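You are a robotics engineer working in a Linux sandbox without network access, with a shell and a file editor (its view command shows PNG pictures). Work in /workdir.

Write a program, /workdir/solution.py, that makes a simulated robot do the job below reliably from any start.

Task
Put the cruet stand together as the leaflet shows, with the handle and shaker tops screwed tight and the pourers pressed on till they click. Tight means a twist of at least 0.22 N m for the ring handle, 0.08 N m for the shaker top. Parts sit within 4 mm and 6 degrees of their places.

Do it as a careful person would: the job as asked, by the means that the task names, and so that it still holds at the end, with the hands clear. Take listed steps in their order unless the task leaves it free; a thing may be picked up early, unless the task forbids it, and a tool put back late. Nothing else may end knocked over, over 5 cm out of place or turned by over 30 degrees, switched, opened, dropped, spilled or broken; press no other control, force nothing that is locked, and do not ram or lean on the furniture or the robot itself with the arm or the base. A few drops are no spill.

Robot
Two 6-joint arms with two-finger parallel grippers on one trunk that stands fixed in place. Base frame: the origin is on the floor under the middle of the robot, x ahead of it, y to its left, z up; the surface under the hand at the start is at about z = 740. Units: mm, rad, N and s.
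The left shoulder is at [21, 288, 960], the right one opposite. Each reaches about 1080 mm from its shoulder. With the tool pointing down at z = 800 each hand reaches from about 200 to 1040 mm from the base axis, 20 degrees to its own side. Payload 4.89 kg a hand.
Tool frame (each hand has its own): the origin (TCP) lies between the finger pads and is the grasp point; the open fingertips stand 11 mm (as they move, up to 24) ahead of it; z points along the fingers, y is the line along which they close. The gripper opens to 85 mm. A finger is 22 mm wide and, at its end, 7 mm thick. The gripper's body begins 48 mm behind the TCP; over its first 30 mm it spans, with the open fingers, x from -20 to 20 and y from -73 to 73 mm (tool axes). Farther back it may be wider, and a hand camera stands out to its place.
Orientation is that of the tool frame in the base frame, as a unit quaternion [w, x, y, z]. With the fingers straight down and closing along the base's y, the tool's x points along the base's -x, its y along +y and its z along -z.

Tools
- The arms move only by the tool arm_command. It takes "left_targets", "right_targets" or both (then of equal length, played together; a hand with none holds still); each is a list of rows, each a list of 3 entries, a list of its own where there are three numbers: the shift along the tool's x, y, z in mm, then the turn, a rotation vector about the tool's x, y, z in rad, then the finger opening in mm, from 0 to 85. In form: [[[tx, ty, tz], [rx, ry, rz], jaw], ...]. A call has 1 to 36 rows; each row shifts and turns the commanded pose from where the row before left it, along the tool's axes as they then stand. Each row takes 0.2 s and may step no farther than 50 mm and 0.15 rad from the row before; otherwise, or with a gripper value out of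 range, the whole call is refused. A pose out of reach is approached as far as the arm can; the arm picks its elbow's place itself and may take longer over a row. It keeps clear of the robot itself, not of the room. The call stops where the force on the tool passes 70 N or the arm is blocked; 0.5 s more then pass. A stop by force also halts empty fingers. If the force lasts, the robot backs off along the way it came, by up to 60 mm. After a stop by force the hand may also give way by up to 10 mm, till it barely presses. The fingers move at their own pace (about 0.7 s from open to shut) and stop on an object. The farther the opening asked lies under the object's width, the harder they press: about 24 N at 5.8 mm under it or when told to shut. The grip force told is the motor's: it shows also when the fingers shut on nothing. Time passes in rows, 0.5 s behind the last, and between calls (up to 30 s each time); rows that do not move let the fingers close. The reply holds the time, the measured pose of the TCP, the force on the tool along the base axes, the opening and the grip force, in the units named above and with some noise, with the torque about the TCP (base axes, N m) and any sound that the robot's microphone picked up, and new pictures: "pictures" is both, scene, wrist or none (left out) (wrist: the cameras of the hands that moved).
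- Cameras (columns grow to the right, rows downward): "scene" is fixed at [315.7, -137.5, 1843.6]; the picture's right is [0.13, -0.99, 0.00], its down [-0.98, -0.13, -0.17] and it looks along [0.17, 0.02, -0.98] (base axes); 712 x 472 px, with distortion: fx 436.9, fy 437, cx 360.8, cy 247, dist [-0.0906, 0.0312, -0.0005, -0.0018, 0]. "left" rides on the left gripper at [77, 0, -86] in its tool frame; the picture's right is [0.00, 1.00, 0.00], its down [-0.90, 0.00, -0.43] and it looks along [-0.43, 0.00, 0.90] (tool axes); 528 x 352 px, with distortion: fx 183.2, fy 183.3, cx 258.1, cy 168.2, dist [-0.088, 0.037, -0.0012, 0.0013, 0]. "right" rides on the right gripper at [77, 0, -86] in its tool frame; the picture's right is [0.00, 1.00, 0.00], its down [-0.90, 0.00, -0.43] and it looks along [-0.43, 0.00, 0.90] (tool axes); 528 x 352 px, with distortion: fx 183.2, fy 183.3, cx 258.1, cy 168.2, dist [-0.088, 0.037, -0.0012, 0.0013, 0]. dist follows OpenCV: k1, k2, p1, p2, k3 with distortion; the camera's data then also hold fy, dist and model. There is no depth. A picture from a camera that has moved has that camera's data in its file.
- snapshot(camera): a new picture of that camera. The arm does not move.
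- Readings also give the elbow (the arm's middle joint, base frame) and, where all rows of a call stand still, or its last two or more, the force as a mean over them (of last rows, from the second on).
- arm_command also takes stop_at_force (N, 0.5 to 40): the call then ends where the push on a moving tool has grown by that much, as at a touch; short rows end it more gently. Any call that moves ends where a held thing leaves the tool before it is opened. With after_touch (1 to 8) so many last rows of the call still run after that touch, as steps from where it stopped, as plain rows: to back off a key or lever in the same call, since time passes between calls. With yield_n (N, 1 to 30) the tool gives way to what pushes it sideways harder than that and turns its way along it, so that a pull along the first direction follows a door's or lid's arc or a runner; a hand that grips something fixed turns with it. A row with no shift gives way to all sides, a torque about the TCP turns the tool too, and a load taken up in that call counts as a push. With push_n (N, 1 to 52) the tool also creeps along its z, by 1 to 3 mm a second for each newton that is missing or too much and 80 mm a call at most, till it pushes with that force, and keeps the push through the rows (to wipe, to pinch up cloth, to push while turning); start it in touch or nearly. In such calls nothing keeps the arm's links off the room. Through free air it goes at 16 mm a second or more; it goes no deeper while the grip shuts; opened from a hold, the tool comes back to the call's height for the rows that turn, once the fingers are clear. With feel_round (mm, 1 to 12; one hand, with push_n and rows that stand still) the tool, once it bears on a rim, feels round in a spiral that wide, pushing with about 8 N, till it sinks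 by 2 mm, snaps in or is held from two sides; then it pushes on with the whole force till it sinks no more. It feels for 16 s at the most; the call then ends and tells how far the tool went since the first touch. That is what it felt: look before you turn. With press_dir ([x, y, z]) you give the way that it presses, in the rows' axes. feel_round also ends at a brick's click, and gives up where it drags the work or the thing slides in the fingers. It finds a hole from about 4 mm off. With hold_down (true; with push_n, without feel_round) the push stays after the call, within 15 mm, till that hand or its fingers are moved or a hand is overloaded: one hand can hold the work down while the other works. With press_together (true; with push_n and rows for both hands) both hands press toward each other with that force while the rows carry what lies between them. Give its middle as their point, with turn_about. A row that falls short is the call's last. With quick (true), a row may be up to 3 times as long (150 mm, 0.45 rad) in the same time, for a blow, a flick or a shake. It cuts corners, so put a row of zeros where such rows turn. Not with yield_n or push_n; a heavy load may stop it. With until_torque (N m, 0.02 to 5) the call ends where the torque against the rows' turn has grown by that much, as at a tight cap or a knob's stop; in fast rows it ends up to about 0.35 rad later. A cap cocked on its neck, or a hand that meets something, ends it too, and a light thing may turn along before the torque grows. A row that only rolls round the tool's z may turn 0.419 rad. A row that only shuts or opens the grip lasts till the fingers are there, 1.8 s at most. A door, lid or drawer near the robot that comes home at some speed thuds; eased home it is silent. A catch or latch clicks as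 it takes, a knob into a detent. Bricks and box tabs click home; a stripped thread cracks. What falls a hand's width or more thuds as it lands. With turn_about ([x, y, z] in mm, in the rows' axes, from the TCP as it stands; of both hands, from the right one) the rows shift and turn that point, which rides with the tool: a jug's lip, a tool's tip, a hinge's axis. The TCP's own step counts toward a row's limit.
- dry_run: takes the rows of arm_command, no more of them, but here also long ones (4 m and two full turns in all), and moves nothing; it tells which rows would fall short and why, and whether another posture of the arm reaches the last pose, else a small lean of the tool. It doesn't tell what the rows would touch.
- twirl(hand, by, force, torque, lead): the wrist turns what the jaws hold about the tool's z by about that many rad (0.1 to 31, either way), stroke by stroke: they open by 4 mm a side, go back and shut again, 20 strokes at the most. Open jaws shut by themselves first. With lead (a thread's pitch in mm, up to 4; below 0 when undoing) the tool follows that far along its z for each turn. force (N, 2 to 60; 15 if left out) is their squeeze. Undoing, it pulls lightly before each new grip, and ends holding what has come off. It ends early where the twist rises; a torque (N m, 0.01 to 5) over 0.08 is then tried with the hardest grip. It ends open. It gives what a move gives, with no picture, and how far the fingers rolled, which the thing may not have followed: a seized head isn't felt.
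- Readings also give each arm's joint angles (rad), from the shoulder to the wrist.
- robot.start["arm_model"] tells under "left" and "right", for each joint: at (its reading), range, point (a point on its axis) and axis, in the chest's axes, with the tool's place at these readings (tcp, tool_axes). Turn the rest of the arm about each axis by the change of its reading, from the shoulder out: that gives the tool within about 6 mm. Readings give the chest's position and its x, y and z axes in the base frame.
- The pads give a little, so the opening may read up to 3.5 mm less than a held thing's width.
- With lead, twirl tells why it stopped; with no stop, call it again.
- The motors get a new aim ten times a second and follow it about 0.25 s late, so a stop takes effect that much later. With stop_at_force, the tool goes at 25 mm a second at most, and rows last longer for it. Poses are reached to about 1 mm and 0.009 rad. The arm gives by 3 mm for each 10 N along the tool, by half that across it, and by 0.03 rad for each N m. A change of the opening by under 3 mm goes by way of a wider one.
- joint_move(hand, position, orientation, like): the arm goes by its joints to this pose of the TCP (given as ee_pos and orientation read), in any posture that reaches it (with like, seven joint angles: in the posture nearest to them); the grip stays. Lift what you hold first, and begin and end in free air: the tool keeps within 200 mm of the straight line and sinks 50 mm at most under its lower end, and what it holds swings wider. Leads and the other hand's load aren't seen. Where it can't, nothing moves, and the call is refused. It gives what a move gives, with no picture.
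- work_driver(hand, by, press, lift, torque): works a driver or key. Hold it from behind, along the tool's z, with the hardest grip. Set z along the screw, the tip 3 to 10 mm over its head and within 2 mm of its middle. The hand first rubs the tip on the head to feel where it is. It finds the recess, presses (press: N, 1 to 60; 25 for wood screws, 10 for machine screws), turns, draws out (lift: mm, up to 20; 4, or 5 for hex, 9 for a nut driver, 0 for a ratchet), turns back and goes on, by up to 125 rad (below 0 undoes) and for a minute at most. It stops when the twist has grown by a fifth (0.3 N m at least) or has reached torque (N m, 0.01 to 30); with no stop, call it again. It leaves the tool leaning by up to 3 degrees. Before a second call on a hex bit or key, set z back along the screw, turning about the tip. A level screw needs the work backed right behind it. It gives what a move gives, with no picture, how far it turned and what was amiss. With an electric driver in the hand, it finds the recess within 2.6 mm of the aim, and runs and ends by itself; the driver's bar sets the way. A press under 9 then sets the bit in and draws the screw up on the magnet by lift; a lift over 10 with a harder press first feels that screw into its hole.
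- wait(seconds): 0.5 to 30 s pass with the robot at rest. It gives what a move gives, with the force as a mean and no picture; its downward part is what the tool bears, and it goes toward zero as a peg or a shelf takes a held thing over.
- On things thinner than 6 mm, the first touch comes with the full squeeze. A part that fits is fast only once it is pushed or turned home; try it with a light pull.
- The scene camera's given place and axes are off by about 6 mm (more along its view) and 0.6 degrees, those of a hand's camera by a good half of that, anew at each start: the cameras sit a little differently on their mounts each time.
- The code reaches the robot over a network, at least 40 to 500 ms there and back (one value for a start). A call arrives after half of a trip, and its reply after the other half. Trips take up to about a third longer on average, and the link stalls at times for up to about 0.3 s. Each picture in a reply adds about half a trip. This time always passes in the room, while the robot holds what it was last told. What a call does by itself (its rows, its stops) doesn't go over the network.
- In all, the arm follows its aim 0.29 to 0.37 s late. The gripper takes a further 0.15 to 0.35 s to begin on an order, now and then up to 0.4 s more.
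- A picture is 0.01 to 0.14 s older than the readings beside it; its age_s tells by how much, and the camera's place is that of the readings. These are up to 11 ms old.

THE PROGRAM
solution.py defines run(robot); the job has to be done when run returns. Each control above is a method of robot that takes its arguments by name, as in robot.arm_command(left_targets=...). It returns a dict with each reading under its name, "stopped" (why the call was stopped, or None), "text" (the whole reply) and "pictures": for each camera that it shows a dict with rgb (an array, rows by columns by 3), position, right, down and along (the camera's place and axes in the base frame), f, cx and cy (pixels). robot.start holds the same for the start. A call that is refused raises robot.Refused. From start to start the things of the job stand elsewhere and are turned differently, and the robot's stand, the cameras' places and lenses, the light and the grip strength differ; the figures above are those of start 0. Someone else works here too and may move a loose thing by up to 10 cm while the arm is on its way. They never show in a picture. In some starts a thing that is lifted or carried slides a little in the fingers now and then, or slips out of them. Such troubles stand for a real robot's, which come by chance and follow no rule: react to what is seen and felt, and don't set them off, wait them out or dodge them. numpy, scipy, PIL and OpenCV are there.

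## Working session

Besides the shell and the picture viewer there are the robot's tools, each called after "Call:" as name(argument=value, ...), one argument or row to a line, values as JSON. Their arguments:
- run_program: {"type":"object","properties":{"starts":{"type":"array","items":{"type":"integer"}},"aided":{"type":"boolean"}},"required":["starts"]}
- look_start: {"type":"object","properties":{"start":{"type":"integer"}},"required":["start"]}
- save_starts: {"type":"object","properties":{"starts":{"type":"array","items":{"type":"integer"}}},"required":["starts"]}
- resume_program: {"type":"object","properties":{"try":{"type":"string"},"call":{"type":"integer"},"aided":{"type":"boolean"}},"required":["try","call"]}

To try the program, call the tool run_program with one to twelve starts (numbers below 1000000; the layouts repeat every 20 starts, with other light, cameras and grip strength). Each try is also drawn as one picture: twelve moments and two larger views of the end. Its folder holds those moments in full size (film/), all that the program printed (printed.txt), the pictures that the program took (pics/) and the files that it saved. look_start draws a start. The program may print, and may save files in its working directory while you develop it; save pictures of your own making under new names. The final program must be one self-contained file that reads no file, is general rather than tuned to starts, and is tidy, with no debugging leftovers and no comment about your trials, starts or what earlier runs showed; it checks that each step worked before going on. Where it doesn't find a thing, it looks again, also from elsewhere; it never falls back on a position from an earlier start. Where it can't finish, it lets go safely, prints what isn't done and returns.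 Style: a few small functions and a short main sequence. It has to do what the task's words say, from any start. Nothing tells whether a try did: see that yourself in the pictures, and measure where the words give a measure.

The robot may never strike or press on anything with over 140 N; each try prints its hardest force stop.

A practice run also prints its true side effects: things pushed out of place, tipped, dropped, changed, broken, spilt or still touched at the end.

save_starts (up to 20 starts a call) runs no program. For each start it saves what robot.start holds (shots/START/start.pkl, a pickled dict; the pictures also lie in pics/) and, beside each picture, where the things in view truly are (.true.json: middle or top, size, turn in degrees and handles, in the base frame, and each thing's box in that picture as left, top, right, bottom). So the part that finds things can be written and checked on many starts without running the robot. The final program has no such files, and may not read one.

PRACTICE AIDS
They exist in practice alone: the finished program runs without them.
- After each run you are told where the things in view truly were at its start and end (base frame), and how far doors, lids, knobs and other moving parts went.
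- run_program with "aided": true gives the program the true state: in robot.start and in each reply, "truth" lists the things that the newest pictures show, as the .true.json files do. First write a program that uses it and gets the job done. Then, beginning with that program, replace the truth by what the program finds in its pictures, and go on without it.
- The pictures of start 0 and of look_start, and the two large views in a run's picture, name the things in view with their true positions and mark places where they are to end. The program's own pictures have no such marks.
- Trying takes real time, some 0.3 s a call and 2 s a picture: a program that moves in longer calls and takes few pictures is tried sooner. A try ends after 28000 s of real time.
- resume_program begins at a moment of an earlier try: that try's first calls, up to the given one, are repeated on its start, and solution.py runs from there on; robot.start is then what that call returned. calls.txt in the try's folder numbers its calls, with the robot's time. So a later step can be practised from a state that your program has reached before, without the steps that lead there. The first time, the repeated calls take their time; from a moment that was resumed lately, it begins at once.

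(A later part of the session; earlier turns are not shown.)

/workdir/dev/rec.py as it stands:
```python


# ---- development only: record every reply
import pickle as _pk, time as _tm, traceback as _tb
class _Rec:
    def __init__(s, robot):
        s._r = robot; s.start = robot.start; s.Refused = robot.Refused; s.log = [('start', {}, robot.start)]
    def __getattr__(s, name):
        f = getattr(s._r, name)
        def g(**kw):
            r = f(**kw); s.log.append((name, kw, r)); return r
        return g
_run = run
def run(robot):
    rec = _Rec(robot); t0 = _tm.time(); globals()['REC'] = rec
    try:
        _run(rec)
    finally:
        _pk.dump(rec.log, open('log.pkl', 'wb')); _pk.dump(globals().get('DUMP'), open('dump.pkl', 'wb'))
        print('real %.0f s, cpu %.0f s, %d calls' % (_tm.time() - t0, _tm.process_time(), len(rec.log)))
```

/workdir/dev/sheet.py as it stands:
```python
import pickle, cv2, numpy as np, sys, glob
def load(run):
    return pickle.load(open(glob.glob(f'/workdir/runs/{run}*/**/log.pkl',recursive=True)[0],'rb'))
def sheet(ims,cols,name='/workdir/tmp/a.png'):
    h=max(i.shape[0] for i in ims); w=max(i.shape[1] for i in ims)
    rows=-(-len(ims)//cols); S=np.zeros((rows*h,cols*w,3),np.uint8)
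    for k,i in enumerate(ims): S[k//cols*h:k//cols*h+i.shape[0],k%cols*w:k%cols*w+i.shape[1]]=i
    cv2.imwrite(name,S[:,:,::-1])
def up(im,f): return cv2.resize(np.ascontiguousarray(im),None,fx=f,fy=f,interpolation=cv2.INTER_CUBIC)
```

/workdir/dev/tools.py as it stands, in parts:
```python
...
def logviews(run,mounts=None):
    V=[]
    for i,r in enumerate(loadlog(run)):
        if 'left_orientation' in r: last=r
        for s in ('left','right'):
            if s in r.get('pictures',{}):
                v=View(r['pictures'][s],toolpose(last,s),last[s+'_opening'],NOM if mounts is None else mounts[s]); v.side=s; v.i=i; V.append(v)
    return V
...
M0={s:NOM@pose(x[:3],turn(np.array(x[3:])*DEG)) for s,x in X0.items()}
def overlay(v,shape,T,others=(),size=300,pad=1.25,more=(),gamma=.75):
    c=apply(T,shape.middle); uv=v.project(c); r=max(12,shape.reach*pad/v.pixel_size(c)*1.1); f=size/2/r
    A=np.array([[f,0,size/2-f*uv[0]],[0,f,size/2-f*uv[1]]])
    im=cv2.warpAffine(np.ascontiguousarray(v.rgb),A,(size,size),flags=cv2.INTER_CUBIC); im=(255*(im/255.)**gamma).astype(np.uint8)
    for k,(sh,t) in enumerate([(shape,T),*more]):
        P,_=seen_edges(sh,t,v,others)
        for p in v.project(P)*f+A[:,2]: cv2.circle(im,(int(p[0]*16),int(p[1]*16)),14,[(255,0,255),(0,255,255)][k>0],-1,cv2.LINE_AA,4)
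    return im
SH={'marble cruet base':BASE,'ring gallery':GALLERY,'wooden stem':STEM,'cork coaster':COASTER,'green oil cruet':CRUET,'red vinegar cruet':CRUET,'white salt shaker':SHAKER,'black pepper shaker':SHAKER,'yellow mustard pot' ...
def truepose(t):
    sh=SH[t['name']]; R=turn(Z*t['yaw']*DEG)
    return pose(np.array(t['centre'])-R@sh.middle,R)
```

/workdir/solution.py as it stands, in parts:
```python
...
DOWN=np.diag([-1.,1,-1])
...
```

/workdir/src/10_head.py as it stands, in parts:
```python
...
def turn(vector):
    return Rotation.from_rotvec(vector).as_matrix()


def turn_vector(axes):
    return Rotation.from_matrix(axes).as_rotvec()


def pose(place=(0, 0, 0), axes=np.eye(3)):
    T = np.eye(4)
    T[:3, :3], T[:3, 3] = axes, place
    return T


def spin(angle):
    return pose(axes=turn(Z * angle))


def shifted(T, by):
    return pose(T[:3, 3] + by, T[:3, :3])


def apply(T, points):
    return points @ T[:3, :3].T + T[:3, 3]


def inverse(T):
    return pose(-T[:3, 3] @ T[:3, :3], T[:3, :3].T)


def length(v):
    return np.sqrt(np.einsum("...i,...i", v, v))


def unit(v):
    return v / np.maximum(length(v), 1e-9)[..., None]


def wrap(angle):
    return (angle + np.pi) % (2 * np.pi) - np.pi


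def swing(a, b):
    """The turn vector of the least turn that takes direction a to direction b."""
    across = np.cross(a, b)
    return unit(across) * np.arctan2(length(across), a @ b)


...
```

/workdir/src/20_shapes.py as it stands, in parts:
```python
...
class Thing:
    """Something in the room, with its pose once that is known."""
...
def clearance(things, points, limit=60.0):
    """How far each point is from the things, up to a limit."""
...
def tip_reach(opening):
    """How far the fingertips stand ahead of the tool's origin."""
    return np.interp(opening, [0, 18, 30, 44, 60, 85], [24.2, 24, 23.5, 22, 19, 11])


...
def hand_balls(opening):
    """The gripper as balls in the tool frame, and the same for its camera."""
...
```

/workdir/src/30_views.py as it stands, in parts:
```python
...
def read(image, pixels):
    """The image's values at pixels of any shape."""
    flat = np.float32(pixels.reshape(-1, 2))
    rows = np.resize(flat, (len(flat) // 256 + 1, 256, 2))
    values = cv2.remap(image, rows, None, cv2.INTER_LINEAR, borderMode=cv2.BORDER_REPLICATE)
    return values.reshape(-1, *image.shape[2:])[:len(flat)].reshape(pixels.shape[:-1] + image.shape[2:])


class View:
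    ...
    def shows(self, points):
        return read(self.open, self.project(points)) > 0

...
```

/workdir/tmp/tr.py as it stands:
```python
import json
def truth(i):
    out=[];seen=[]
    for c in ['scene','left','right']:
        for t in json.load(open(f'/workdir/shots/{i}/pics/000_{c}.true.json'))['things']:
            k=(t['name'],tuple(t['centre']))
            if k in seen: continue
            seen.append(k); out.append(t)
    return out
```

View /workdir/tmp/a.png

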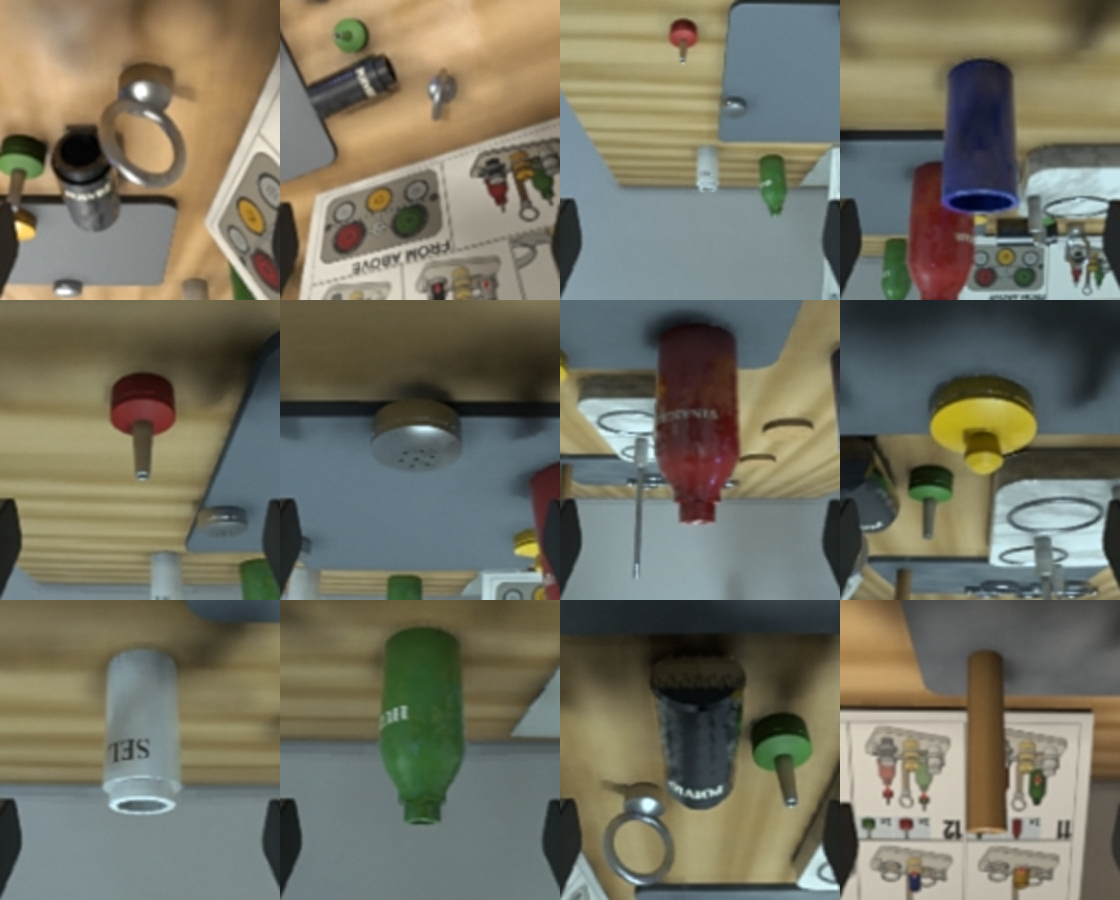

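```bash
cd /workdir; cat > dev/hand0.py <<'E'
np.set_printoptions(precision=2, suppress=True, linewidth=200)
def tool(place, yaw=0.0, tilt=0.0):
    return pose(place, turn(Z*yaw*DEG) @ turn(-Y*tilt*DEG) @ DOWN)
class H0:
    def __init__(s, robot, side):
        s.robot, s.side, s.sign = robot, side, 1 if side=='left' else -1
        s.take(robot.start); s.jaw = 85.0 if s.grip < 5 and s.opening > 84 else (s.opening if s.grip < 5 else 0.0)
    def take(s, r):
        s.r = r; w,*q = r[s.side+'_orientation']
        s.T = pose(r[s.side+'_ee_pos'], Rotation.from_quat([*q,w]).as_matrix())
        s.opening, s.grip, s.force, s.moment = r[s.side+'_opening'], r[s.side+'_finger_force'], np.array(r[s.side+'_force']), np.array(r[s.side+'_moment'])
        return r
    @property
    def p(s): return s.T[:3,3]
    def split(s, T):
        lean = swing(-Z, T[:3,2]); R = turn(-lean) @ T[:3,:3] @ DOWN
        az = np.arctan2(T[1,3]-s.sign*420, T[0,3]-60)
        return np.r_[T[:3,3], lean, az + wrap(np.arctan2(R[1,0],R[0,0]) - az)]
    def path(s, A, B, step):
        a, b = s.split(A), s.split(B); d = b-a
        n = int(max(length(d[:3])/step, (length(d[3:6])+abs(d[6]))/0.14))+1
        return [pose(v[:3], turn(v[3:6]) @ turn(Z*v[6]) @ DOWN) for v in np.linspace(a,b,n+1)[1:]]
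    def call(s, rows, **kw):
        r = s.take(s.robot.arm_command(**{s.side+'_targets':rows}, **kw))
        if r['stopped']: print('   stopped:', r['stopped'])
        return r
    def move(s, *goals, jaw=None, step=45, **kw):
        if jaw is not None: s.jaw = float(jaw)
        P = [s.T]
        for g in goals: P += s.path(P[-1], g, step)
        rows = [[list(D[:3,3]), list(turn_vector(D[:3,:3])), s.jaw] for a,b in zip(P,P[1:]) for D in [inverse(a)@b]]
        pics = kw.pop('pictures', None)
        while rows:
            r = s.call(rows[:36], **kw, **({'pictures':pics} if pics and len(rows)<=36 else {})); rows = rows[36:]
            if r['stopped']: break
        return r
    def settle(s, goal, tol=0.3):
        for i in range(4):
            e = inverse(s.T) @ goal
            if length(e[:3,3]) < tol and length(turn_vector(e[:3,:3])) < 0.003: break
            s.move(goal)
    def still(s, n=1, jaw=None, **kw):
        if jaw is not None: s.jaw = float(jaw)
        return s.call([[[0,0,0],[0,0,0],s.jaw]]*n, **kw)
    def say(s, t):
        print('%-10s #%d t=%.0f'%(t,len(REC.log)-1,s.r['time']), s.p, 'F', s.force, 'M', s.moment, 'open', s.opening, 'grip', s.grip, *[l for l in s.r['text'].split('\n') if 'sound' in l.lower() or 'heard' in l.lower()])
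    def up(s, z): return s.move(pose([*s.p[:2], z], s.T[:3,:3]))
    def over(s, G, z, gap):
        s.move(pose([*s.p[:2], z], s.T[:3,:3]), pose([*G[:2,3], z], G[:3,:3])); s.move(shifted(G, Z*gap)); s.settle(shifted(G, Z*gap))
    def pick(s, G, width, z=1000, gap=40):
        s.jaw = min(85., width+20); s.over(G, z, gap)
        s.move(G, stop_at_force=8); s.settle(G); s.still(jaw=0); s.still(2, pictures='wrist'); s.say('grip')
        s.move(shifted(G, Z*40)); s.still(3, pictures='wrist'); s.say('lifted')
    def lower(s, G, force=5, step=1.5):
        r = s.move(G, step=step, stop_at_force=force); s.say('lowered'); return r
    def drop(s, width, up=60):
        s.still(jaw=min(85,width+12)); s.still(2); s.move(shifted(s.T, Z*up), pictures='wrist'); s.say('left')
def tell(r, *names):
    for t in r.get('truth') or []:
        if any(n in t['name'] for n in names): print('      truth', t['name'], t['centre'], t['yaw'], t['tilt'], t['foot_top_z'])
B0 = pose([609,-6,740], turn(-Z*np.pi/2))
def at(x,y,z): return apply(B0, np.array([x,y,z],float))
E
cat > dev/ex5.py <<'E'
def run(robot):
    L,R=H0(robot,'left'),H0(robot,'right')
    R.move(tool([420,-400,1080]))
    for p,x in (([492,157],-52),([483,10],52)):
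        L.pick(tool([*p,740+3.2+20.5],0),53); tell(L.r,'coaster')
        G=tool(at(x,BACK_Y,18+3.2+20.5),0); L.over(G,1000,15); L.lower(shifted(G,-Z*3)); L.drop(53,120); tell(L.r,'coaster','base')
    # gallery
    Gal=pose([603,288,749],turn(Z*177*DEG))@pose(-GALLERY.middle*[1,1,0])
    grip=pose([0,POT_Y,1+21],turn(Z*np.pi/2)@DOWN)
    L.pick(Gal@grip,50); tell(L.r,'gallery'); print(L.r['text'])
    G=B0@pose([0,0,SHELF])@grip
    L.over(G,1010,120); L.still(2,pictures='wrist'); tell(L.r,'gallery','base'); L.say('over')
    L.lower(shifted(G,Z*95),3,1); L.still(2,pictures='wrist'); tell(L.r,'gallery','base')
E
cat > mk.sh <<'E'
#!/bin/bash
# mk.sh file...: solution.py from the sources plus dev files
cat src/*.py "$@" dev/rec.py > solution.py; python3 -m py_compile solution.py
E
chmod +x mk.sh; ./mk.sh dev/hand0.py dev/ex5.py; python3 -c "
exec(open('dev/tools.py').read()); print(GALLERY.middle, GALLERY.points.min(0), GALLERY.points.max(0))
V=logviews('003_start0',M0)
t=[t for t in truth(0) if 'gallery' in t['name']][0]
T=truepose(t); vs=[v for v in V if 8<=v.i<=8 or 5<=v.i<=7]
print([ (v.i,v.eye) for v in vs]); G=fit(GALLERY,T,vs); print(T,G)
sheet([overlay(v,GALLERY,G,size=400,pad=1) for v in vs],2)
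"
```

```text
[ 0.   -1.74  5.  ] [-101.    -54.78    0.  ] [101.   51.3  10. ]
[(5, array([602.72, 348.27, 890.35])), (6, array([483.25, 286.73, 841.22])), (7, array([602.72, 416.27, 847.17])), (8, array([385.99,  -6.  , 880.83]))]
[[ -1.    -0.05   0.   602.91]
 [  0.05  -1.     0.   286.26]
 [  0.     0.     1.   749.  ]
 [  0.     0.     0.     1.  ]] [[ -1.    -0.06   0.01 603.38]
 [  0.06  -1.    -0.   286.15]
 [  0.01  -0.     1.   749.43]
 [  0.     0.     0.     1.  ]]
```

View /workdir/tmp/a.png

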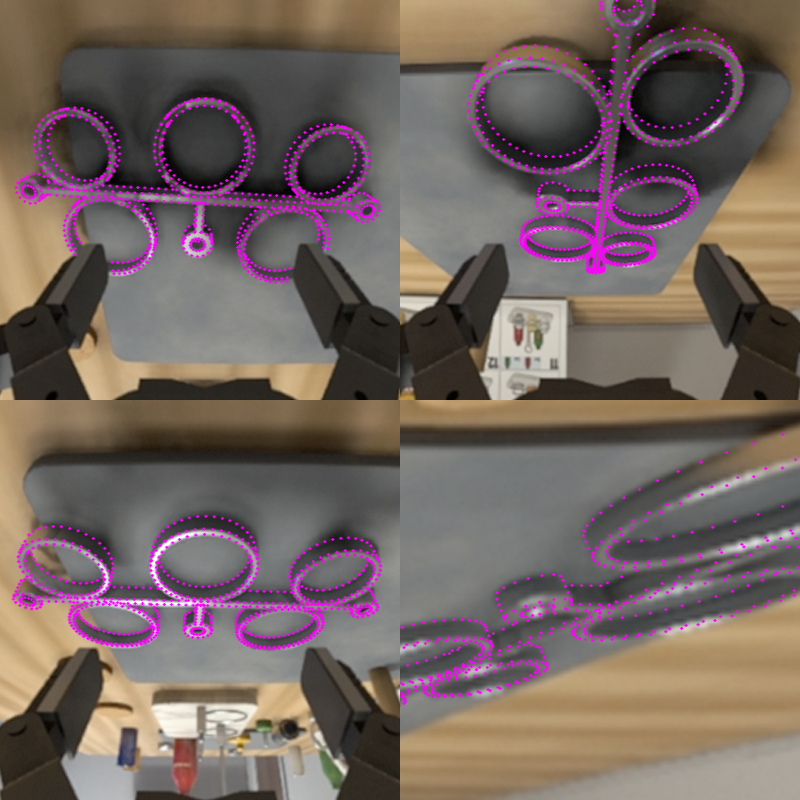

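```bash
cd /workdir; python3 -c "
exec(open('dev/tools.py').read())
V=logviews('003_start0',M0)
for t in truth(0):
  if t['tilt']: continue
  sh=SH[t['name']]; T=truepose(t); c=apply(T,sh.middle)
  vs=sorted([v for v in V if v.shows(c[None])[0] and length(v.eye-c)<330],key=lambda v:length(v.eye-c))[:5]
  G=fit(sh,T,vs,slack=(3,3,0,0,0,.1)); print(t['name'],t['centre'],G[:3,3],np.arctan2(G[1,0],G[0,0])/DEG,len(vs))
"; sed -i 's/Gal=pose(\[603,288,749\].*/Gal=pose([603.2,286.2,749],turn(Z*176.8*DEG))/' dev/ex5.py; ./mk.sh dev/hand0.py dev/ex5.py
```

```text
marble cruet base [609.0, -6.0, 816.0] [609.46  -6.38 739.5 ] -89.91322318689565 5
ring gallery [603.0, 288.0, 754.0] [603.53 286.05 749.  ] 176.67838650989174 3
wooden stem [771.0, 168.0, 791.0] [771.52 167.69 748.5 ] -89.99999999999996 4
cork coaster [483.0, 10.0, 744.0] [483.18  10.41 739.5 ] 7.999808166399739 5
green oil cruet [891.0, -266.0, 791.0] [ 891.35 -265.18  740.  ] -25.999999747349907 4
cork coaster [492.0, 157.0, 744.0] [492.02 157.77 739.5 ] 6.999768610443167 5
red vinegar cruet [577.0, -169.0, 800.0] [ 576.8  -167.79  749.  ] -161.9999792593992 5
white salt shaker [848.0, -380.0, 775.0] [ 848.22 -379.56  740.  ] -67.00000000000007 3
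yellow mustard pot [430.0, -390.0, 767.0] [ 429.49 -390.05  740.  ] -38.99914627123179 5
blue pot liner [473.0, -143.0, 772.0] [ 473.34 -142.11  740.  ] -89.00051379820839 5
yellow pot lid [679.0, -156.0, 763.0] [ 678.85 -156.32  749.  ] -118.00019169210259 5
ring handle [780.0, -23.0, 768.0] [780.1  -22.25 740.01] 145.39859678474522 5
green pourer [710.0, -76.0, 760.0] [710.04 -76.36 740.  ] -115.00000000000001 5
red pourer [566.0, -408.0, 760.0] [ 565.86 -407.68  740.  ] 43.00000000000003 5
shaker top [531.0, -249.0, 756.0] [ 531.03 -248.56  748.7 ] -18.000178565267092 5
```

Call:
run_program(
  starts=[0],
  aided=true,
)

```text
start 0: the program ran to its end; ended at 105 s after 75 calls; force stops 5, the hardest at 106 N; side effects: cruet gallery is still touched; picture: runs/006_start0/film.png
truly, at the start (base frame, mm): marble cruet base middle [609.0, -6.0, 816.0], turned -90.0 degrees; ring gallery middle [603.0, 288.0, 754.0], turned 177.0 degrees; wooden stem middle [771.0, 168.0, 791.0], turned -90.0 degrees; cork coaster middle [483.0, 10.0, 744.0], turned 8.0 degrees; green oil cruet middle [891.0, -266.0, 791.0], turned -26.0 degrees; cork coaster middle [492.0, 157.0, 744.0], turned 7.0 degrees; red vinegar cruet middle [577.0, -169.0, 800.0], turned -162.0 degrees; white salt shaker middle [848.0, -380.0, 775.0], turned -67.0 degrees; black pepper shaker middle [748.0, -89.0, 757.0], turned -179.0 degrees; yellow mustard pot middle [430.0, -390.0, 767.0], turned -39.0 degrees; blue pot liner middle [473.0, -143.0, 772.0], turned -89.0 degrees; yellow pot lid middle [679.0, -156.0, 763.0], turned -118.0 degrees; ring handle middle [780.0, -23.0, 768.0], turned 148.0 degrees; green pourer middle [710.0, -76.0, 760.0], turned -115.0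 degrees; red pourer middle [566.0, -408.0, 760.0], turned 43.0 degrees; shaker top middle [531.0, -249.0, 756.0], turned -18.0 degrees
truly, at the end (base frame, mm): marble cruet base middle [627.0, -15.0, 816.0], turned -99.0 degrees; ring gallery middle [604.0, -6.0, 872.0], turned -90.0 degrees; wooden stem middle [771.0, 168.0, 791.0], turned -90.0 degrees; cork coaster middle [635.0, -58.0, 767.0], turned 10.0 degrees; green oil cruet middle [891.0, -266.0, 791.0], turned -26.0 degrees; cork coaster middle [646.0, 41.0, 767.0], turned 10.0 degrees; red vinegar cruet middle [577.0, -169.0, 800.0], turned -162.0 degrees; white salt shaker middle [848.0, -380.0, 775.0], turned -67.0 degrees; black pepper shaker middle [748.0, -89.0, 757.0], turned -179.0 degrees; yellow mustard pot middle [430.0, -390.0, 767.0], turned -39.0 degrees; blue pot liner middle [473.0, -143.0, 772.0], turned -89.0 degrees; yellow pot lid middle [679.0, -156.0, 763.0], turned -118.0 degrees; ring handle middle [780.0, -23.0, 768.0], turned 148.0 degrees; green pourer middle [710.0, -76.0, 760.0], turned -115.0 degrees; red pourer middle [566.0, -408.0, 760.0], turned 43.0 degrees; shaker top middle [531.0, -249.0, 756.0], turned -18.0 degrees
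0.0]
      truth cork coaster [641.0, 39.0, 767.0] 8.0 0 [763.0, 772.0]
   stopped: stopped in row 5 (left hand): the force on the tool passed its limit at 70 N (the readings are from after the stop); the commanded pose is now the measured one
   stopped: stopped in row 3 (left hand): the force on the tool changed by as much as was asked; the commanded pose now lies on the row's line, as far along as the tool got
lowered    #48 t=63 [632.9 -57.7 795.2] F [ 0.1  0.8 -0.9] M [ 0.   -0.04 -0.03] open 52.6 grip 23.7
left       #51 t=67 [633.5 -57.6 916.5] F [-0.1 -0.3 -0.4] M [ 0.02  0.01 -0.01] open 65.8 grip 0.1
      truth marble cruet base [627.0, -15.0, 816.0] -99.0 0 [740.0, 893.0]
      truth cork coaster [635.0, -58.0, 767.0] 10.0 0 [763.0, 772.0]
      truth cork coaster [646.0, 41.0, 767.0] 10.0 0 [763.0, 772.0]
grip       #64 t=86 [605.3 315.3 770.4] F [ 0.1  1.4 -0.4] M [ 0.01 -0.1  -0.02] open 50.2 grip 23.7
lifted     #66 t=88 [604.7 316.3 811. ] F [ 0.3 -0.5 -1.2] M [ 0.01 -0.04  0.03] open 50.2 grip 24.1
      truth ring gallery [603.0, 291.0, 780.0] 177.0 29 [750.0, 811.0]
time: 88.0
left_ee_pos: [604.7, 316.3, 811.0]
left_orientation: [-0.001, 0.727, 0.686, 0.002]
left_force: [0.3, -0.5, -1.2]
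left_mean force: [0.2, -0.12, -1.41]
left_moment: [0.01, -0.04, 0.03]
left_opening: 50.2
left_finger_force: 24.1
left_joint angles: [-0.054, 0.431, 0.0, 1.984, 2.417, 1.573, -1.682]
left_elbow: [236.2, 423.6, 1345.7]
right_ee_pos: [421.0, -398.8, 1078.7]
right_orientation: [0.0, 0.0, 1.0, 0.0]
right_force: [-0.4, -0.3, 0.5]
right_mean force: [0.24, -0.06, 0.0]
right_moment: [0.01, -0.03, 0.07]
right_opening: 85.3
right_finger_force: 0.2
right_joint angles: [-0.321, -0.372, 0.0, 2.033, 1.662, 1.571, -0.321]
right_elbow: [-83.7, -363.8, 1356.7]
left joints allow a turn about the tool's z of: [1.222, -4.712]
chest position: [-0.1, -0.1, 960.1]
chest axes: [[1.0, 0.0, 0.0], [0.0, 1.0, 0.0], [0.0, 0.0, 1.0]]
stops so far: 5, the hardest at 106 N
      truth marble cruet base [627.0, -15.0, 816.0] -99.0 0 [740.0, 893.0]
      truth ring gallery [605.0, -7.0, 897.0] -90.0 29 [867.0, 928.0]
over       #73 t=98 [579.2  -6.8 928.3] F [ 0.5 -0.1 -0.7] M [ 0.01  0.04 -0.01] open 50.2 grip 23.8
lowered    #74 t=104 [579.   -6.2 903.3] F [ 0.4 -0.1 -0.9] M [ 0.    0.06 -0.03] open 50.2 grip 23.8
      truth marble cruet base [627.0, -15.0, 816.0] -99.0 0 [740.0, 893.0]
      truth ring gallery [604.0, -6.0, 872.0] -90.0 29 [842.0, 903.0]
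real 85 s, cpu 2 s, 76 calls
```

```bash
cd /workdir; head -c 2500 runs/006_start0/printed.txt; ls runs/006_start0/pics | grep png
```

```text
grip       #14 t=18 [492.1 157.  763.8] F [0.6 0.4 0.7] M [0.   0.04 0.01] open 52.4 grip 23.5
lifted     #16 t=20 [492.2 156.7 804.1] F [0.2 0.4 0.2] M [ 0.03  0.05 -0.01] open 52.4 grip 23.5
      truth cork coaster [483.0, 10.0, 744.0] 8.0 0 [740.0, 749.0]
      truth cork coaster [492.0, 157.0, 785.0] 7.0 1 [780.0, 791.0]
   stopped: stopped in row 5 (left hand): the force on the tool passed its limit at 70 N (the readings are from after the stop); the commanded pose is now the measured one
   stopped: stopped in row 2 (left hand): the force on the tool passed its limit at 78 N (the readings are from after the stop); the commanded pose is now the measured one
   stopped: stopped in row 2 (left hand): the force on the tool passed its limit at 106 N (the readings are from after the stop); the commanded pose is now the measured one
   stopped: stopped in row 2 (left hand): the force on the tool passed its limit at 89 N (the readings are from after the stop); the commanded pose is now the measured one
   stopped: stopped in row 2 (left hand): the held thing left the tool; the commanded pose is now the measured one
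   stopped: stopped in row 1 (left hand): the held thing left the tool; the commanded pose is now the measured one
lowered    #23 t=30 [637.   42.8 816.1] F [ 0.6 -0.7 -0.9] M [0. 0. 0.] open 0.0 grip 19.7
left       #26 t=35 [636.9  43.4 937.4] F [ 0.  -0.6  0.6] M [-0.01  0.   -0.01] open 65.1 grip 0.0
      truth marble cruet base [622.0, -17.0, 816.0] -100.0 0 [740.0, 893.0]
      truth cork coaster [483.0, 10.0, 744.0] 8.0 0 [740.0, 749.0]
      truth cork coaster [641.0, 39.0, 767.0] 8.0 0 [763.0, 772.0]
grip       #39 t=52 [482.6  10.9 763.4] F [-0.1 -0.7  0. ] M [ 0.01 -0.03 -0.01] open 52.6 grip 24.1
lifted     #41 t=54 [482.7   9.8 803.5] F [ 0.9  0.  -0.3] M [ 0.01 -0.06  0.07] open 52.6 grip 24.1
      truth cork coaster [483.0, 10.0, 785.0] 8.0 1 [780.0, 790.0]
      truth cork coaster [641.0, 39.0, 767.0] 8.0 0 [763.0, 772.0]
   stopped: stopped in row 5 (left hand): the force on the tool passed its limit at 70 N (the readings are from after the stop); the commanded pose is now the measured one
   stopped: stopped in row 3 (left hand): the force on the tool changed by as much as was asked; the commanded pose now lies on the row's line, as far along as the tool got
lowered    #48 t=63 [632.9 -57.7 795.2] F [ 0.1  0.8 -0.9] M [ 0.   -0.04 -0.03] open 52.6 grip 23.7
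left       #51 t=67 [633.5 -57.6 916.5] F [-0.1 -0.3 -0.4] M [ 0.02  0000_left.png
000_right.png
000_scene.png
017_left.png
019_left.png
032_left.png
048_left.png
050_left.png
062_left.png
079_left.png
081_left.png
089_left.png
093_left.png
```

View /workdir/runs/006_start0/film.png

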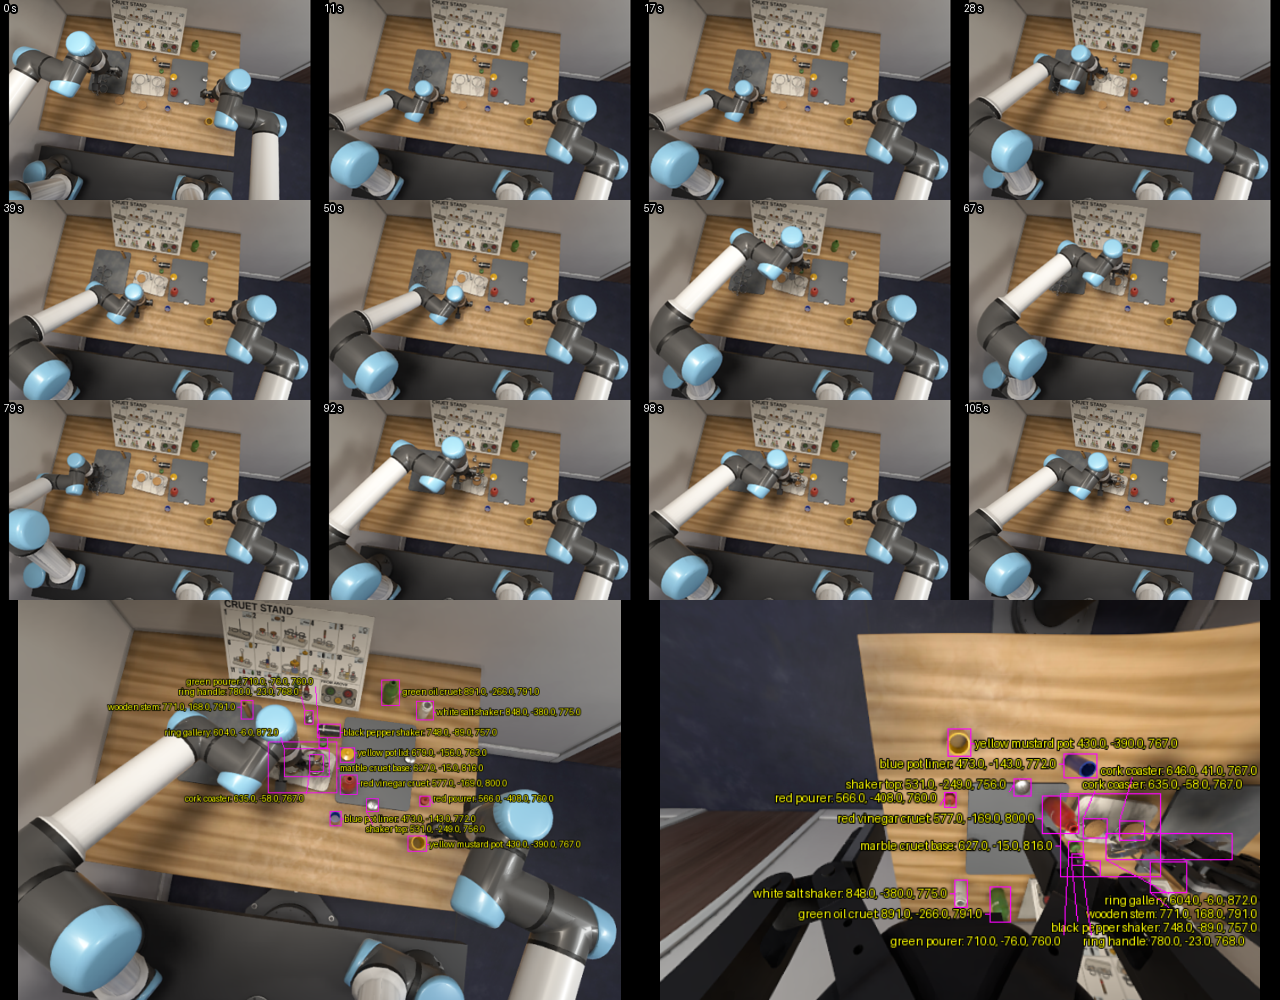

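```bash
cd /workdir; head -20 runs/006_start0/calls.txt | cut -c1-150; python3 -c "
import pickle,numpy as np
s=pickle.load(open('shots/0/start.pkl','rb'))
for k,v in s['arm_model']['left'].items(): print(k,v)
print({n:(pickle.load(open(f'shots/{n}/start.pkl','rb'))['chest position']) for n in (1,5,9,13)})
print(s['text'][-600:])
"; cat dev/ex4.py
```

```text
1 1.3 s arm_command
2 2.9 s arm_command
3 4.7 s arm_command
4 5.7 s arm_command
5 6.6 s arm_command
6 7.5 s arm_command
7 8.5 s arm_command
8 10.8 s arm_command
9 11.7 s arm_command
10 12.7 s arm_command
11 13.6 s arm_command
12 14.5 s arm_command
13 16.7 s arm_command
14 17.8 s arm_command
15 18.8 s arm_command
16 20.1 s arm_command
17 22.7 s arm_command
18 24.3 s arm_command
19 25.7 s arm_command
20 26.8 s arm_command
at [0.28746, 0.1316, 0.0, 1.58249, 1.71444, 1.57062, 0.2878]
range [[-2.96706, 2.96706], [-1.65806, 1.95477], [0.0, 0.0], [0.03491, 2.86234], [-1.15192, 4.76475], [-2.96706, 2.96706], [-3.05433, 3.05433]]
point [[60.0, 420.0, 0.0], [20.9, 287.7, 0.0], [20.9, 287.7, 0.0], [111.5, 397.5, 421.3], [483.6, 287.5, 365.4], [447.6, 165.7, 365.4], [543.5, 137.3, 265.4]]
axis [[0.0, 0.0, -1.0], [0.2836, 0.959, 0.0], [0.0, 0.0, 0.0], [0.2836, 0.959, 0.0], [-0.2836, -0.959, 0.0], [0.959, -0.2836, 0.0004], [-0.0003, 0.0004, 1.0]]
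slides [False, False, False, False, False, False, False]
tcp [543.5, 137.2, 123.3]
tool_axes [[-1.0, -0.0002, -0.0003], [-0.0002, 1.0, -0.0004], [0.0003, -0.0004, -1.0]]
{1: [0.0, 0.0, 960.0], 5: [-0.0, 0.1, 959.9], 9: [-0.0, 0.0, 960.0], 13: [-0.0, 0.1, 959.9]}
0]
left_force: [-0.1, -0.6, 0.1]
left_moment: [0.0, -0.01, 0.04]
left_opening: 85.0
left_finger_force: 0.0
left_joint angles: [0.288, 0.131, 0.0, 1.583, 1.714, 1.571, 0.288]
left_elbow: [113.6, 396.6, 1380.8]
right_ee_pos: [513.4, -350.7, 1020.0]
right_orientation: [0.0, 0.0, 1.0, 0.0]
right_force: [-0.2, 0.4, -0.4]
right_moment: [-0.04, 0.01, 0.03]
right_opening: 85.3
right_finger_force: 0.1
right_joint angles: [-0.145, -0.08, 0.0, 1.967, 1.887, 1.571, -0.145]
right_elbow: [27.7, -406.6, 1384.8]
chest position: [0.2, -0.1, 959.9]
chest axes: [[1.0, 0.0, 0.0], [0.0, 1.0, 0.0], [0.0, 0.0, 1.0]]
def run(robot):
    L,A=setup(robot)
    L.move([420,400,1250],down())
    A.move([650,-330,1050],down())
    Rh=down(60,90)
    A.move([760,-60,1000],Rh)
    print(A.p,A.r('joint angles'))
    for roll in (0,90):
        A.move([760,-60,1000],Rh@rot('z',roll))
        for w in (85,44,0):
            A.move(jaw=w); A.move()
            if roll==0 and w==85:
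                L.look(A.p-A.R[:,2]*50,300,-30,-20)
            else: robot.snapshot(camera='left')
            print(roll,w,A.r('opening'),A.r('finger_force'))
    L.move([420,400,1250],down()); L.move([420,400,1080])
    A.move([650,-330,1050],Rh); A.move([450,-260,950],down())
    for w in (85,60,44,30,18,5):
        A.move([400,-250,775],jaw=w); A.move(); A.move()
        A.move([400,-250,745],stop_at_force=4)
        print(w,A.r('opening'),A.p,A.r('force'))
    A.move([400,-250,900])
    for f in (40,):
        A.move([640,-280,900]); A.move([640,-280,785]);A.move([640,-280,755],stop_at_force=4); print('mat',A.p,A.r('force'))
    A.move([640,-280,950])
```

```bash
cd /workdir; cat > src/25_arm.py <<'E'
def arm_balls(T, sign):
    """The wrist and forearm as balls for a pose of the tool, or None where that arm does not reach it."""
    shoulder, wrist = np.array([60, sign * 420, 960]), apply(T, -242 * Z)
    span = length((wrist - shoulder)[:2])
    heading = np.arctan2(*(wrist - shoulder)[1::-1]) + sign * np.arcsin(134 / max(span, 134))
    left = np.array([-np.sin(heading), np.cos(heading), 0])
    axis = unit(np.cross(T[:3, 2], left))
    end = wrist - 100 * axis + sign * 134 * left
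    reach = length(end - shoulder)
    if span < 290 or not 190 < reach < 800 or axis @ T[:3, 0] > np.cos(0.3):
        return None
    along = (reach ** 2 + 425 ** 2 - 392 ** 2) / (2 * reach)
    way = unit(end - shoulder)
    elbow = shoulder + along * way + np.sqrt(425 ** 2 - along ** 2) * np.cross(way, left)
    joints = [wrist, wrist - 50 * axis, wrist - 100 * axis, wrist - 100 * axis + sign * 67 * left]
    return np.c_[np.vstack([joints, np.linspace(end, elbow, 7)]), np.full(11, 62)]


E
cat > src/50_plan.py <<'E'
# ---------------------------------------------------------------------------------------------- grips

@dataclass
class Grip:
    """A way to hold a part: the tool's pose in the part's frame, the width held and how much it is disliked."""
    T: np.ndarray
    width: float
    cost: float


def grip_at(frame, width, tilt, depth):
    """Holds the frame's origin this deep behind the fingertips, tilted about the line of closing."""
    return frame @ pose(axes=turn(Y * tilt * DEG) @ DOWN) @ pose(Z * (depth - tip_reach(width)))


def room_for(T, opening, things, sweep=(0,), limit=12.0):
    """The least gap between the things and the hand, as that goes straight up from a pose."""
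    balls = np.vstack(hand_balls(round(opening)))
    points = apply(T, balls[:, :3]) + np.multiply.outer(sweep, Z)[:, None]
    return min(limit, (clearance(things, points, 40 + limit) - balls[:, 3]).min())


E
cat > dev/ex6.py <<'E'
def fine(s, G, z=1010, gap=20): s.over(G, z, gap)
def choose(things, T, width, h, tilts=(0,), depth=6, open_by=12, sign=1, pref=None):
    best=[]
    for tilt in tilts:
        for a in range(0,360,15):
            G=T@spin(a*DEG)@grip_at(pose(Z*(h+depth)),width,tilt,depth)
            if arm_balls(G,sign) is None: continue
            c=room_for(G,min(85,width+open_by),things,np.arange(0,150,15.),25)
            best.append((c-abs(tilt)*.2,c,a,tilt,G))
    b=max(best,key=lambda b:b[0]); print('   chose',b[1:4]); return b[4],b[3]
B0 = pose([609.3,-6.3,740], turn(-Z*np.pi/2))
W={n:Thing(n,s,T=pose(p,turn(Z*y*DEG))) for n,s,p,y in [('base',BASE,(609.3,-6.3,740),-90),('gallery',GALLERY,(603.4,286.1,749),176.7),('stem',STEM,(771.3,167.8,749),0),
  ('c1',COASTER,(492,157.4,740),0),('c2',COASTER,(483.1,10.3,740),0),('green',CRUET,(891.2,-265.6,740),0),('red',CRUET,(576.9,-168.6,749),0),('salt',SHAKER,(848.1,-379.7,740),0),
  ('pot',POT,(429.6,-390,740),0),('liner',LINER,(473.2,-142.6,740),0),('lid',LID,(678.9,-156.3,749),0),('handle',HANDLE,(780,-22.6,740),147.6),('gp',POURER,(710,-76.3,740),0),('rp',POURER,(565.9,-407.8,740),0),('top',TOP,(531,-248.6,749),0)]}
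W['pepper']=Thing('pepper',SHAKER,T=pose([748,-89,757],turn(Y*np.pi/2))@pose([0,0,-35]))
SEAT=dict(c1=(-52,BACK_Y,18),c2=(52,BACK_Y,18),gallery=(0,0,SHELF),stem=(0,BACK_Y,SHELF+10),handle=(0,BACK_Y,SHELF+95),pot=(0,POT_Y,18),liner=(0,POT_Y,22),lid=(0,POT_Y,76),salt=(-66,SHAKER_Y,18),top=(-66,SHAKER_Y,80),green=(-52,BACK_Y,27),red=(52,BACK_Y,27),gp=(-52,BACK_Y,117),rp=(52,BACK_Y,117))
def seat(n): return W['base'].T@pose(SEAT[n])
def rest(n): return [t for k,t in W.items() if k!=n]
def fetch(H,n,width,h,tilts=(0,),depth=6,gap=25):
    print('==',n)
    P,tilt=choose(rest(n),seat(n),width,h,tilts,depth,8,H.sign)
    G,_=choose(rest(n),W[n].T,width,h,(tilt,),depth,16,H.sign)
    H.pick(G,width-4,1010,max(40,W[n].shape.height-h+20))
    H.over(P,1050,gap); W[n].T=seat(n); return P
def run(robot):
    L,R=H0(robot,'left'),H0(robot,'right')
    R.move(tool([420,-400,1080]))
    print(robot.dry_run(left_targets=[[[0,0,10],[0,0,0],85],[[-900,0,0],[0,0,0],85]])['text'])
    for n in ('c1','c2'):
        P=fetch(L,n,53,3.2,depth=3,gap=12); L.lower(shifted(P,-Z*3)); L.drop(49,120); tell(L.r,'coaster','base')
    u=unit(np.array([52,BACK_Y-POT_Y,0])); c=np.array([0,POT_Y,0])+u*36.3
    grip=grip_at(pose(c+Z*6.5,np.c_[np.cross(u,Z),u,Z])@spin(np.pi),34,-10,3)
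    P=seat('gallery')@grip; print('gallery room',room_for(P,50,[W['base']],np.arange(0,150,5.),30), grip)
    L.pick(W['gallery'].T@grip,34); tell(L.r,'gallery')
    L.over(P,1010,115); L.still(2,pictures='wrist'); tell(L.r,'gallery','base'); L.say('over')
    for z in (95,50,20,5,-3):
        r=L.lower(shifted(P,Z*z),4,1.5); L.still(2,pictures='wrist'); tell(L.r,'gallery','base'); L.say('mean')
        if r['stopped']: break
    L.drop(34,160); tell(L.r,'gallery','base'); W['gallery'].T=seat('gallery')
    P=fetch(L,'stem',18,62,gap=105)
    for z in (85,40,-5):
        r=L.lower(shifted(P,Z*z),4,1.5)
        if r['stopped']: break
    L.drop(18,100); tell(L.r,'stem','base')
E
./mk.sh dev/hand0.py dev/ex6.py; python3 -c "
exec(open('dev/tools.py').read()); exec(open('dev/hand0.py').read()); exec(open('dev/ex6.py').read())
u=unit(np.array([52,BACK_Y-POT_Y,0])); c=np.array([0,POT_Y,0])+u*36.3
for tl in (-15,-10,0,10):
  grip=grip_at(pose(c+Z*6.5,np.c_[np.cross(u,Z),u,Z])@spin(np.pi),34,tl,3)
  P=seat('gallery')@grip; print('gallery room',tl,room_for(P,50,[W['base']],np.arange(0,150,5.),30), grip[:3].ravel(), arm_balls(P,1) is None, arm_balls(W['gallery'].T@grip,1) is None)
t=time.time(); choose(rest('c1'),seat('c1'),53,3.2,depth=3); print(time.time()-t)
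print(arm_balls(tool([604.7,316.3,811],-93),1))
"
```

```text
gallery room -15 25.0 [ 0.7  -0.69 -0.19 28.9  -0.67 -0.72  0.18 -7.23 -0.26  0.   -0.97 25.89] False False
gallery room -10 16.0 [ 0.71 -0.69 -0.13 27.67 -0.68 -0.72  0.12 -6.04 -0.17  0.   -0.98 26.27] False False
gallery room 0 -3.0 [ 0.72 -0.69  0.   25.16 -0.69 -0.72  0.   -3.63  0.    0.   -1.   26.57] False False
gallery room 10 -16.0 [ 0.71 -0.69  0.13 22.64 -0.68 -0.72 -0.12 -1.21  0.17  0.   -0.98 26.27] False False
   chose (np.float64(5.4), 0, 0)
0.19168734550476074
[[ 604.7   316.3  1053.     62.  ]
 [ 554.78  313.5  1053.     62.  ]
 [ 504.86  310.71 1053.     62.  ]
 [ 501.11  377.6  1053.     62.  ]
 [ 497.36  444.5  1053.     62.  ]
 [ 454.04  442.07 1101.84   62.  ]
 [ 410.72  439.64 1150.69   62.  ]
 [ 367.4   437.22 1199.53   62.  ]
 [ 324.07  434.79 1248.38   62.  ]
 [ 280.75  432.36 1297.22   62.  ]
 [ 237.43  429.94 1346.06   62.  ]]
```

```bash
cd /workdir; python3 - <<'E'
s=open('src/50_plan.py').read()
a=s.index('def room_for')
s=s[:a]+'''def gaps(T, opening, things, sweep=(0,), limit=25.0):
    """The least gap between the things and each ball of the hand, as that goes straight up from a pose."""
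    balls = np.vstack(hand_balls(round(opening)))
    points = apply(T, balls[:, :3]) + np.multiply.outer(sweep, Z)[:, None]
    return np.minimum(limit, clearance(things, points, 40 + limit).min(0) - balls[:, 3])


'''
open('src/50_plan.py','w').write(s)
s=open('dev/ex6.py').read()
s=s.replace("c=room_for(G,min(85,width+open_by),things,np.arange(0,150,15.),25)","g=gaps(G,min(85,width+open_by),things,np.arange(0,150,15.)); c=g.min(); k=np.exp(-g/5).sum()")
s=s.replace("best.append((c-abs(tilt)*.2,c,a,tilt,G))","best.append((-k-abs(tilt)*.02,c,a,tilt,G,g[np.vstack(hand_balls(round(min(85,width+open_by))))[:,3]>5].min()))").replace("print('   chose',b[1:4])","print('   chose',np.array(b[1:4]),'body',b[5])")
s=s.replace("; print('gallery room',room_for(P,50,[W['base']],np.arange(0,150,5.),30), grip)","")
open('dev/ex6.py','w').write(s)
E
./mk.sh dev/hand0.py dev/ex6.py; python3 -c "
exec(open('dev/tools.py').read()); exec(open('dev/hand0.py').read()); exec(open('dev/ex6.py').read())
choose(rest('c1'),seat('c1'),53,3.2,depth=3);choose(rest('c1'),seat('c2'),53,3.2,depth=3)"
```

```text
   chose [5.51 0.   0.  ] body 6.634416836418538
   chose [  5.51 180.     0.  ] body 6.634416836418538
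```

Call:
run_program(
  starts=[0],
  aided=true,
)

```text
start 0: the program ran to its end; ended at 174 s after 107 calls; force stops 3, the hardest at 86 N; side effects: none; picture: runs/007_start0/film.png
truly, at the start (base frame, mm): marble cruet base middle [609.0, -6.0, 816.0], turned -90.0 degrees; ring gallery middle [603.0, 288.0, 754.0], turned 177.0 degrees; wooden stem middle [771.0, 168.0, 791.0], turned -90.0 degrees; cork coaster middle [483.0, 10.0, 744.0], turned 8.0 degrees; green oil cruet middle [891.0, -266.0, 791.0], turned -26.0 degrees; cork coaster middle [492.0, 157.0, 744.0], turned 7.0 degrees; red vinegar cruet middle [577.0, -169.0, 800.0], turned -162.0 degrees; white salt shaker middle [848.0, -380.0, 775.0], turned -67.0 degrees; black pepper shaker middle [748.0, -89.0, 757.0], turned -179.0 degrees; yellow mustard pot middle [430.0, -390.0, 767.0], turned -39.0 degrees; blue pot liner middle [473.0, -143.0, 772.0], turned -89.0 degrees; yellow pot lid middle [679.0, -156.0, 763.0], turned -118.0 degrees; ring handle middle [780.0, -23.0, 768.0], turned 148.0 degrees; green pourer middle [710.0, -76.0, 760.0], turned -115.0 degrees; red pourer middle [566.0, -408.0, 760.0], turned 43.0 degrees; shaker top middle [531.0, -249.0, 756.0], turned -18.0 degrees
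truly, at the end (base frame, mm): marble cruet base middle [609.0, -6.0, 816.0], turned -90.0 degrees; ring gallery middle [607.0, -5.0, 793.0], turned -90.0 degrees; wooden stem middle [633.0, -6.0, 840.0], turned 104.0 degrees; cork coaster middle [636.0, -56.0, 766.0], turned 100.0 degrees; green oil cruet middle [891.0, -266.0, 791.0], turned -26.0 degrees; cork coaster middle [637.0, 43.0, 766.0], turned -65.0 degrees; red vinegar cruet middle [577.0, -169.0, 800.0], turned -162.0 degrees; white salt shaker middle [848.0, -380.0, 775.0], turned -67.0 degrees; black pepper shaker middle [748.0, -89.0, 757.0], turned -179.0 degrees; yellow mustard pot middle [430.0, -390.0, 767.0], turned -39.0 degrees; blue pot liner middle [473.0, -143.0, 772.0], turned -89.0 degrees; yellow pot lid middle [679.0, -156.0, 763.0], turned -118.0 degrees; ring handle middle [780.0, -23.0, 768.0], turned 148.0 degrees; green pourer middle [710.0, -76.0, 760.0], turned -115.0 degrees; red pourer middle [566.0, -408.0, 760.0], turned 43.0 degrees; shaker top middle [531.0, -249.0, 756.0], turned -18.0 degrees

lowered    #72 t=106 [602.4 -34.2 907.4] F [ 0.   0.1 -1.9] M [-0.02 -0.02  0.04] open 34.9 grip 24.1
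      truth marble cruet base [609.0, -6.0, 816.0] -90.0 0 [740.0, 893.0]
      truth ring gallery [607.0, -6.0, 886.0] -91.0 0 [880.0, 892.0]
mean       #73 t=107 [602.4 -34.2 907.4] F [-0.9  0.5 -0.9] M [-0.06  0.01  0.01] open 34.9 grip 24.1
lowered    #74 t=114 [602.7 -32.1 862.4] F [-0.5 -1.2 -1. ] M [-0.02 -0.02  0.  ] open 34.9 grip 23.7
      truth marble cruet base [609.0, -6.0, 816.0] -90.0 0 [740.0, 893.0]
      truth ring gallery [607.0, -5.0, 841.0] -91.0 1 [835.0, 847.0]
mean       #75 t=115 [602.7 -32.1 862.3] F [ 0.5  0.2 -1.2] M [-0.04 -0.01  0.  ] open 34.9 grip 24.1
   stopped: stopped in row 19 (left hand): the force on the tool changed by as much as was asked; the commanded pose now lies on the row's line, as far along as the tool got
lowered    #76 t=119 [603.1 -33.7 838.7] F [-0.3 -0.1 -1.9] M [-0.06  0.02  0.05] open 34.9 grip 24.0
      truth marble cruet base [609.0, -6.0, 816.0] -90.0 0 [740.0, 893.0]
      truth ring gallery [607.0, -6.0, 817.0] -91.0 0 [811.0, 823.0]
mean       #77 t=120 [603.1 -33.7 838.8] F [ 0.3  0.1 -1. ] M [-0.03  0.01  0.03] open 34.9 grip 24.3
left       #80 t=125 [603.5 -33.6 998.6] F [ 0.4  0.3 -0.4] M [-0.03  0.03  0.  ] open 45.8 grip 0.1
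      truth marble cruet base [609.0, -6.0, 816.0] -90.0 0 [740.0, 893.0]
      truth ring gallery [607.0, -5.0, 793.0] -90.0 0 [788.0, 798.0]
== stem
   chose [  7.2 285.    0. ] body 9.320886682671459
   chose [25.  0.  0.] body 25.0
grip       #93 t=142 [770.6 168.5 835.7] F [ 0.   0.1 -1.2] M [ 0.01 -0.03  0.  ] open 17.8 grip 24.7
lifted     #95 t=144 [771.9 167.3 874.5] F [0.2 1.1 0.6] M [ 0.02 -0.03  0.01] open 17.8 grip 23.6
lowered    #102 t=158 [633.4  -6.3 968.1] F [-0.7  0.3 -0.8] M [0.03 0.02 0.  ] open 17.8 grip 24.0
lowered    #103 t=166 [633.7  -6.3 921.1] F [0.5 1.1 0.4] M [0.02 0.   0.  ] open 17.8 grip 23.9
   stopped: stopped in row 19 (left hand): the force on the tool changed by as much as was asked; the commanded pose now lies on the row's line, as far along as the tool got
lowered    #104 t=170 [634.2  -6.  898. ] F [-0.7  0.2  0. ] M [ 0.03  0.04 -0.01] open 17.8 grip 24.3
left       #107 t=174 [632.7  -6.4 997.8] F [0.2 0.2 1.4] M [-0.03  0.01  0.  ] open 30.2 grip 0.1
      truth marble cruet base [609.0, -6.0, 816.0] -90.0 0 [740.0, 893.0]
      truth wooden stem [633.0, -6.0, 840.0] 104.0 0 [798.0, 883.0]
real 140 s, cpu 3 s, 108 calls
```

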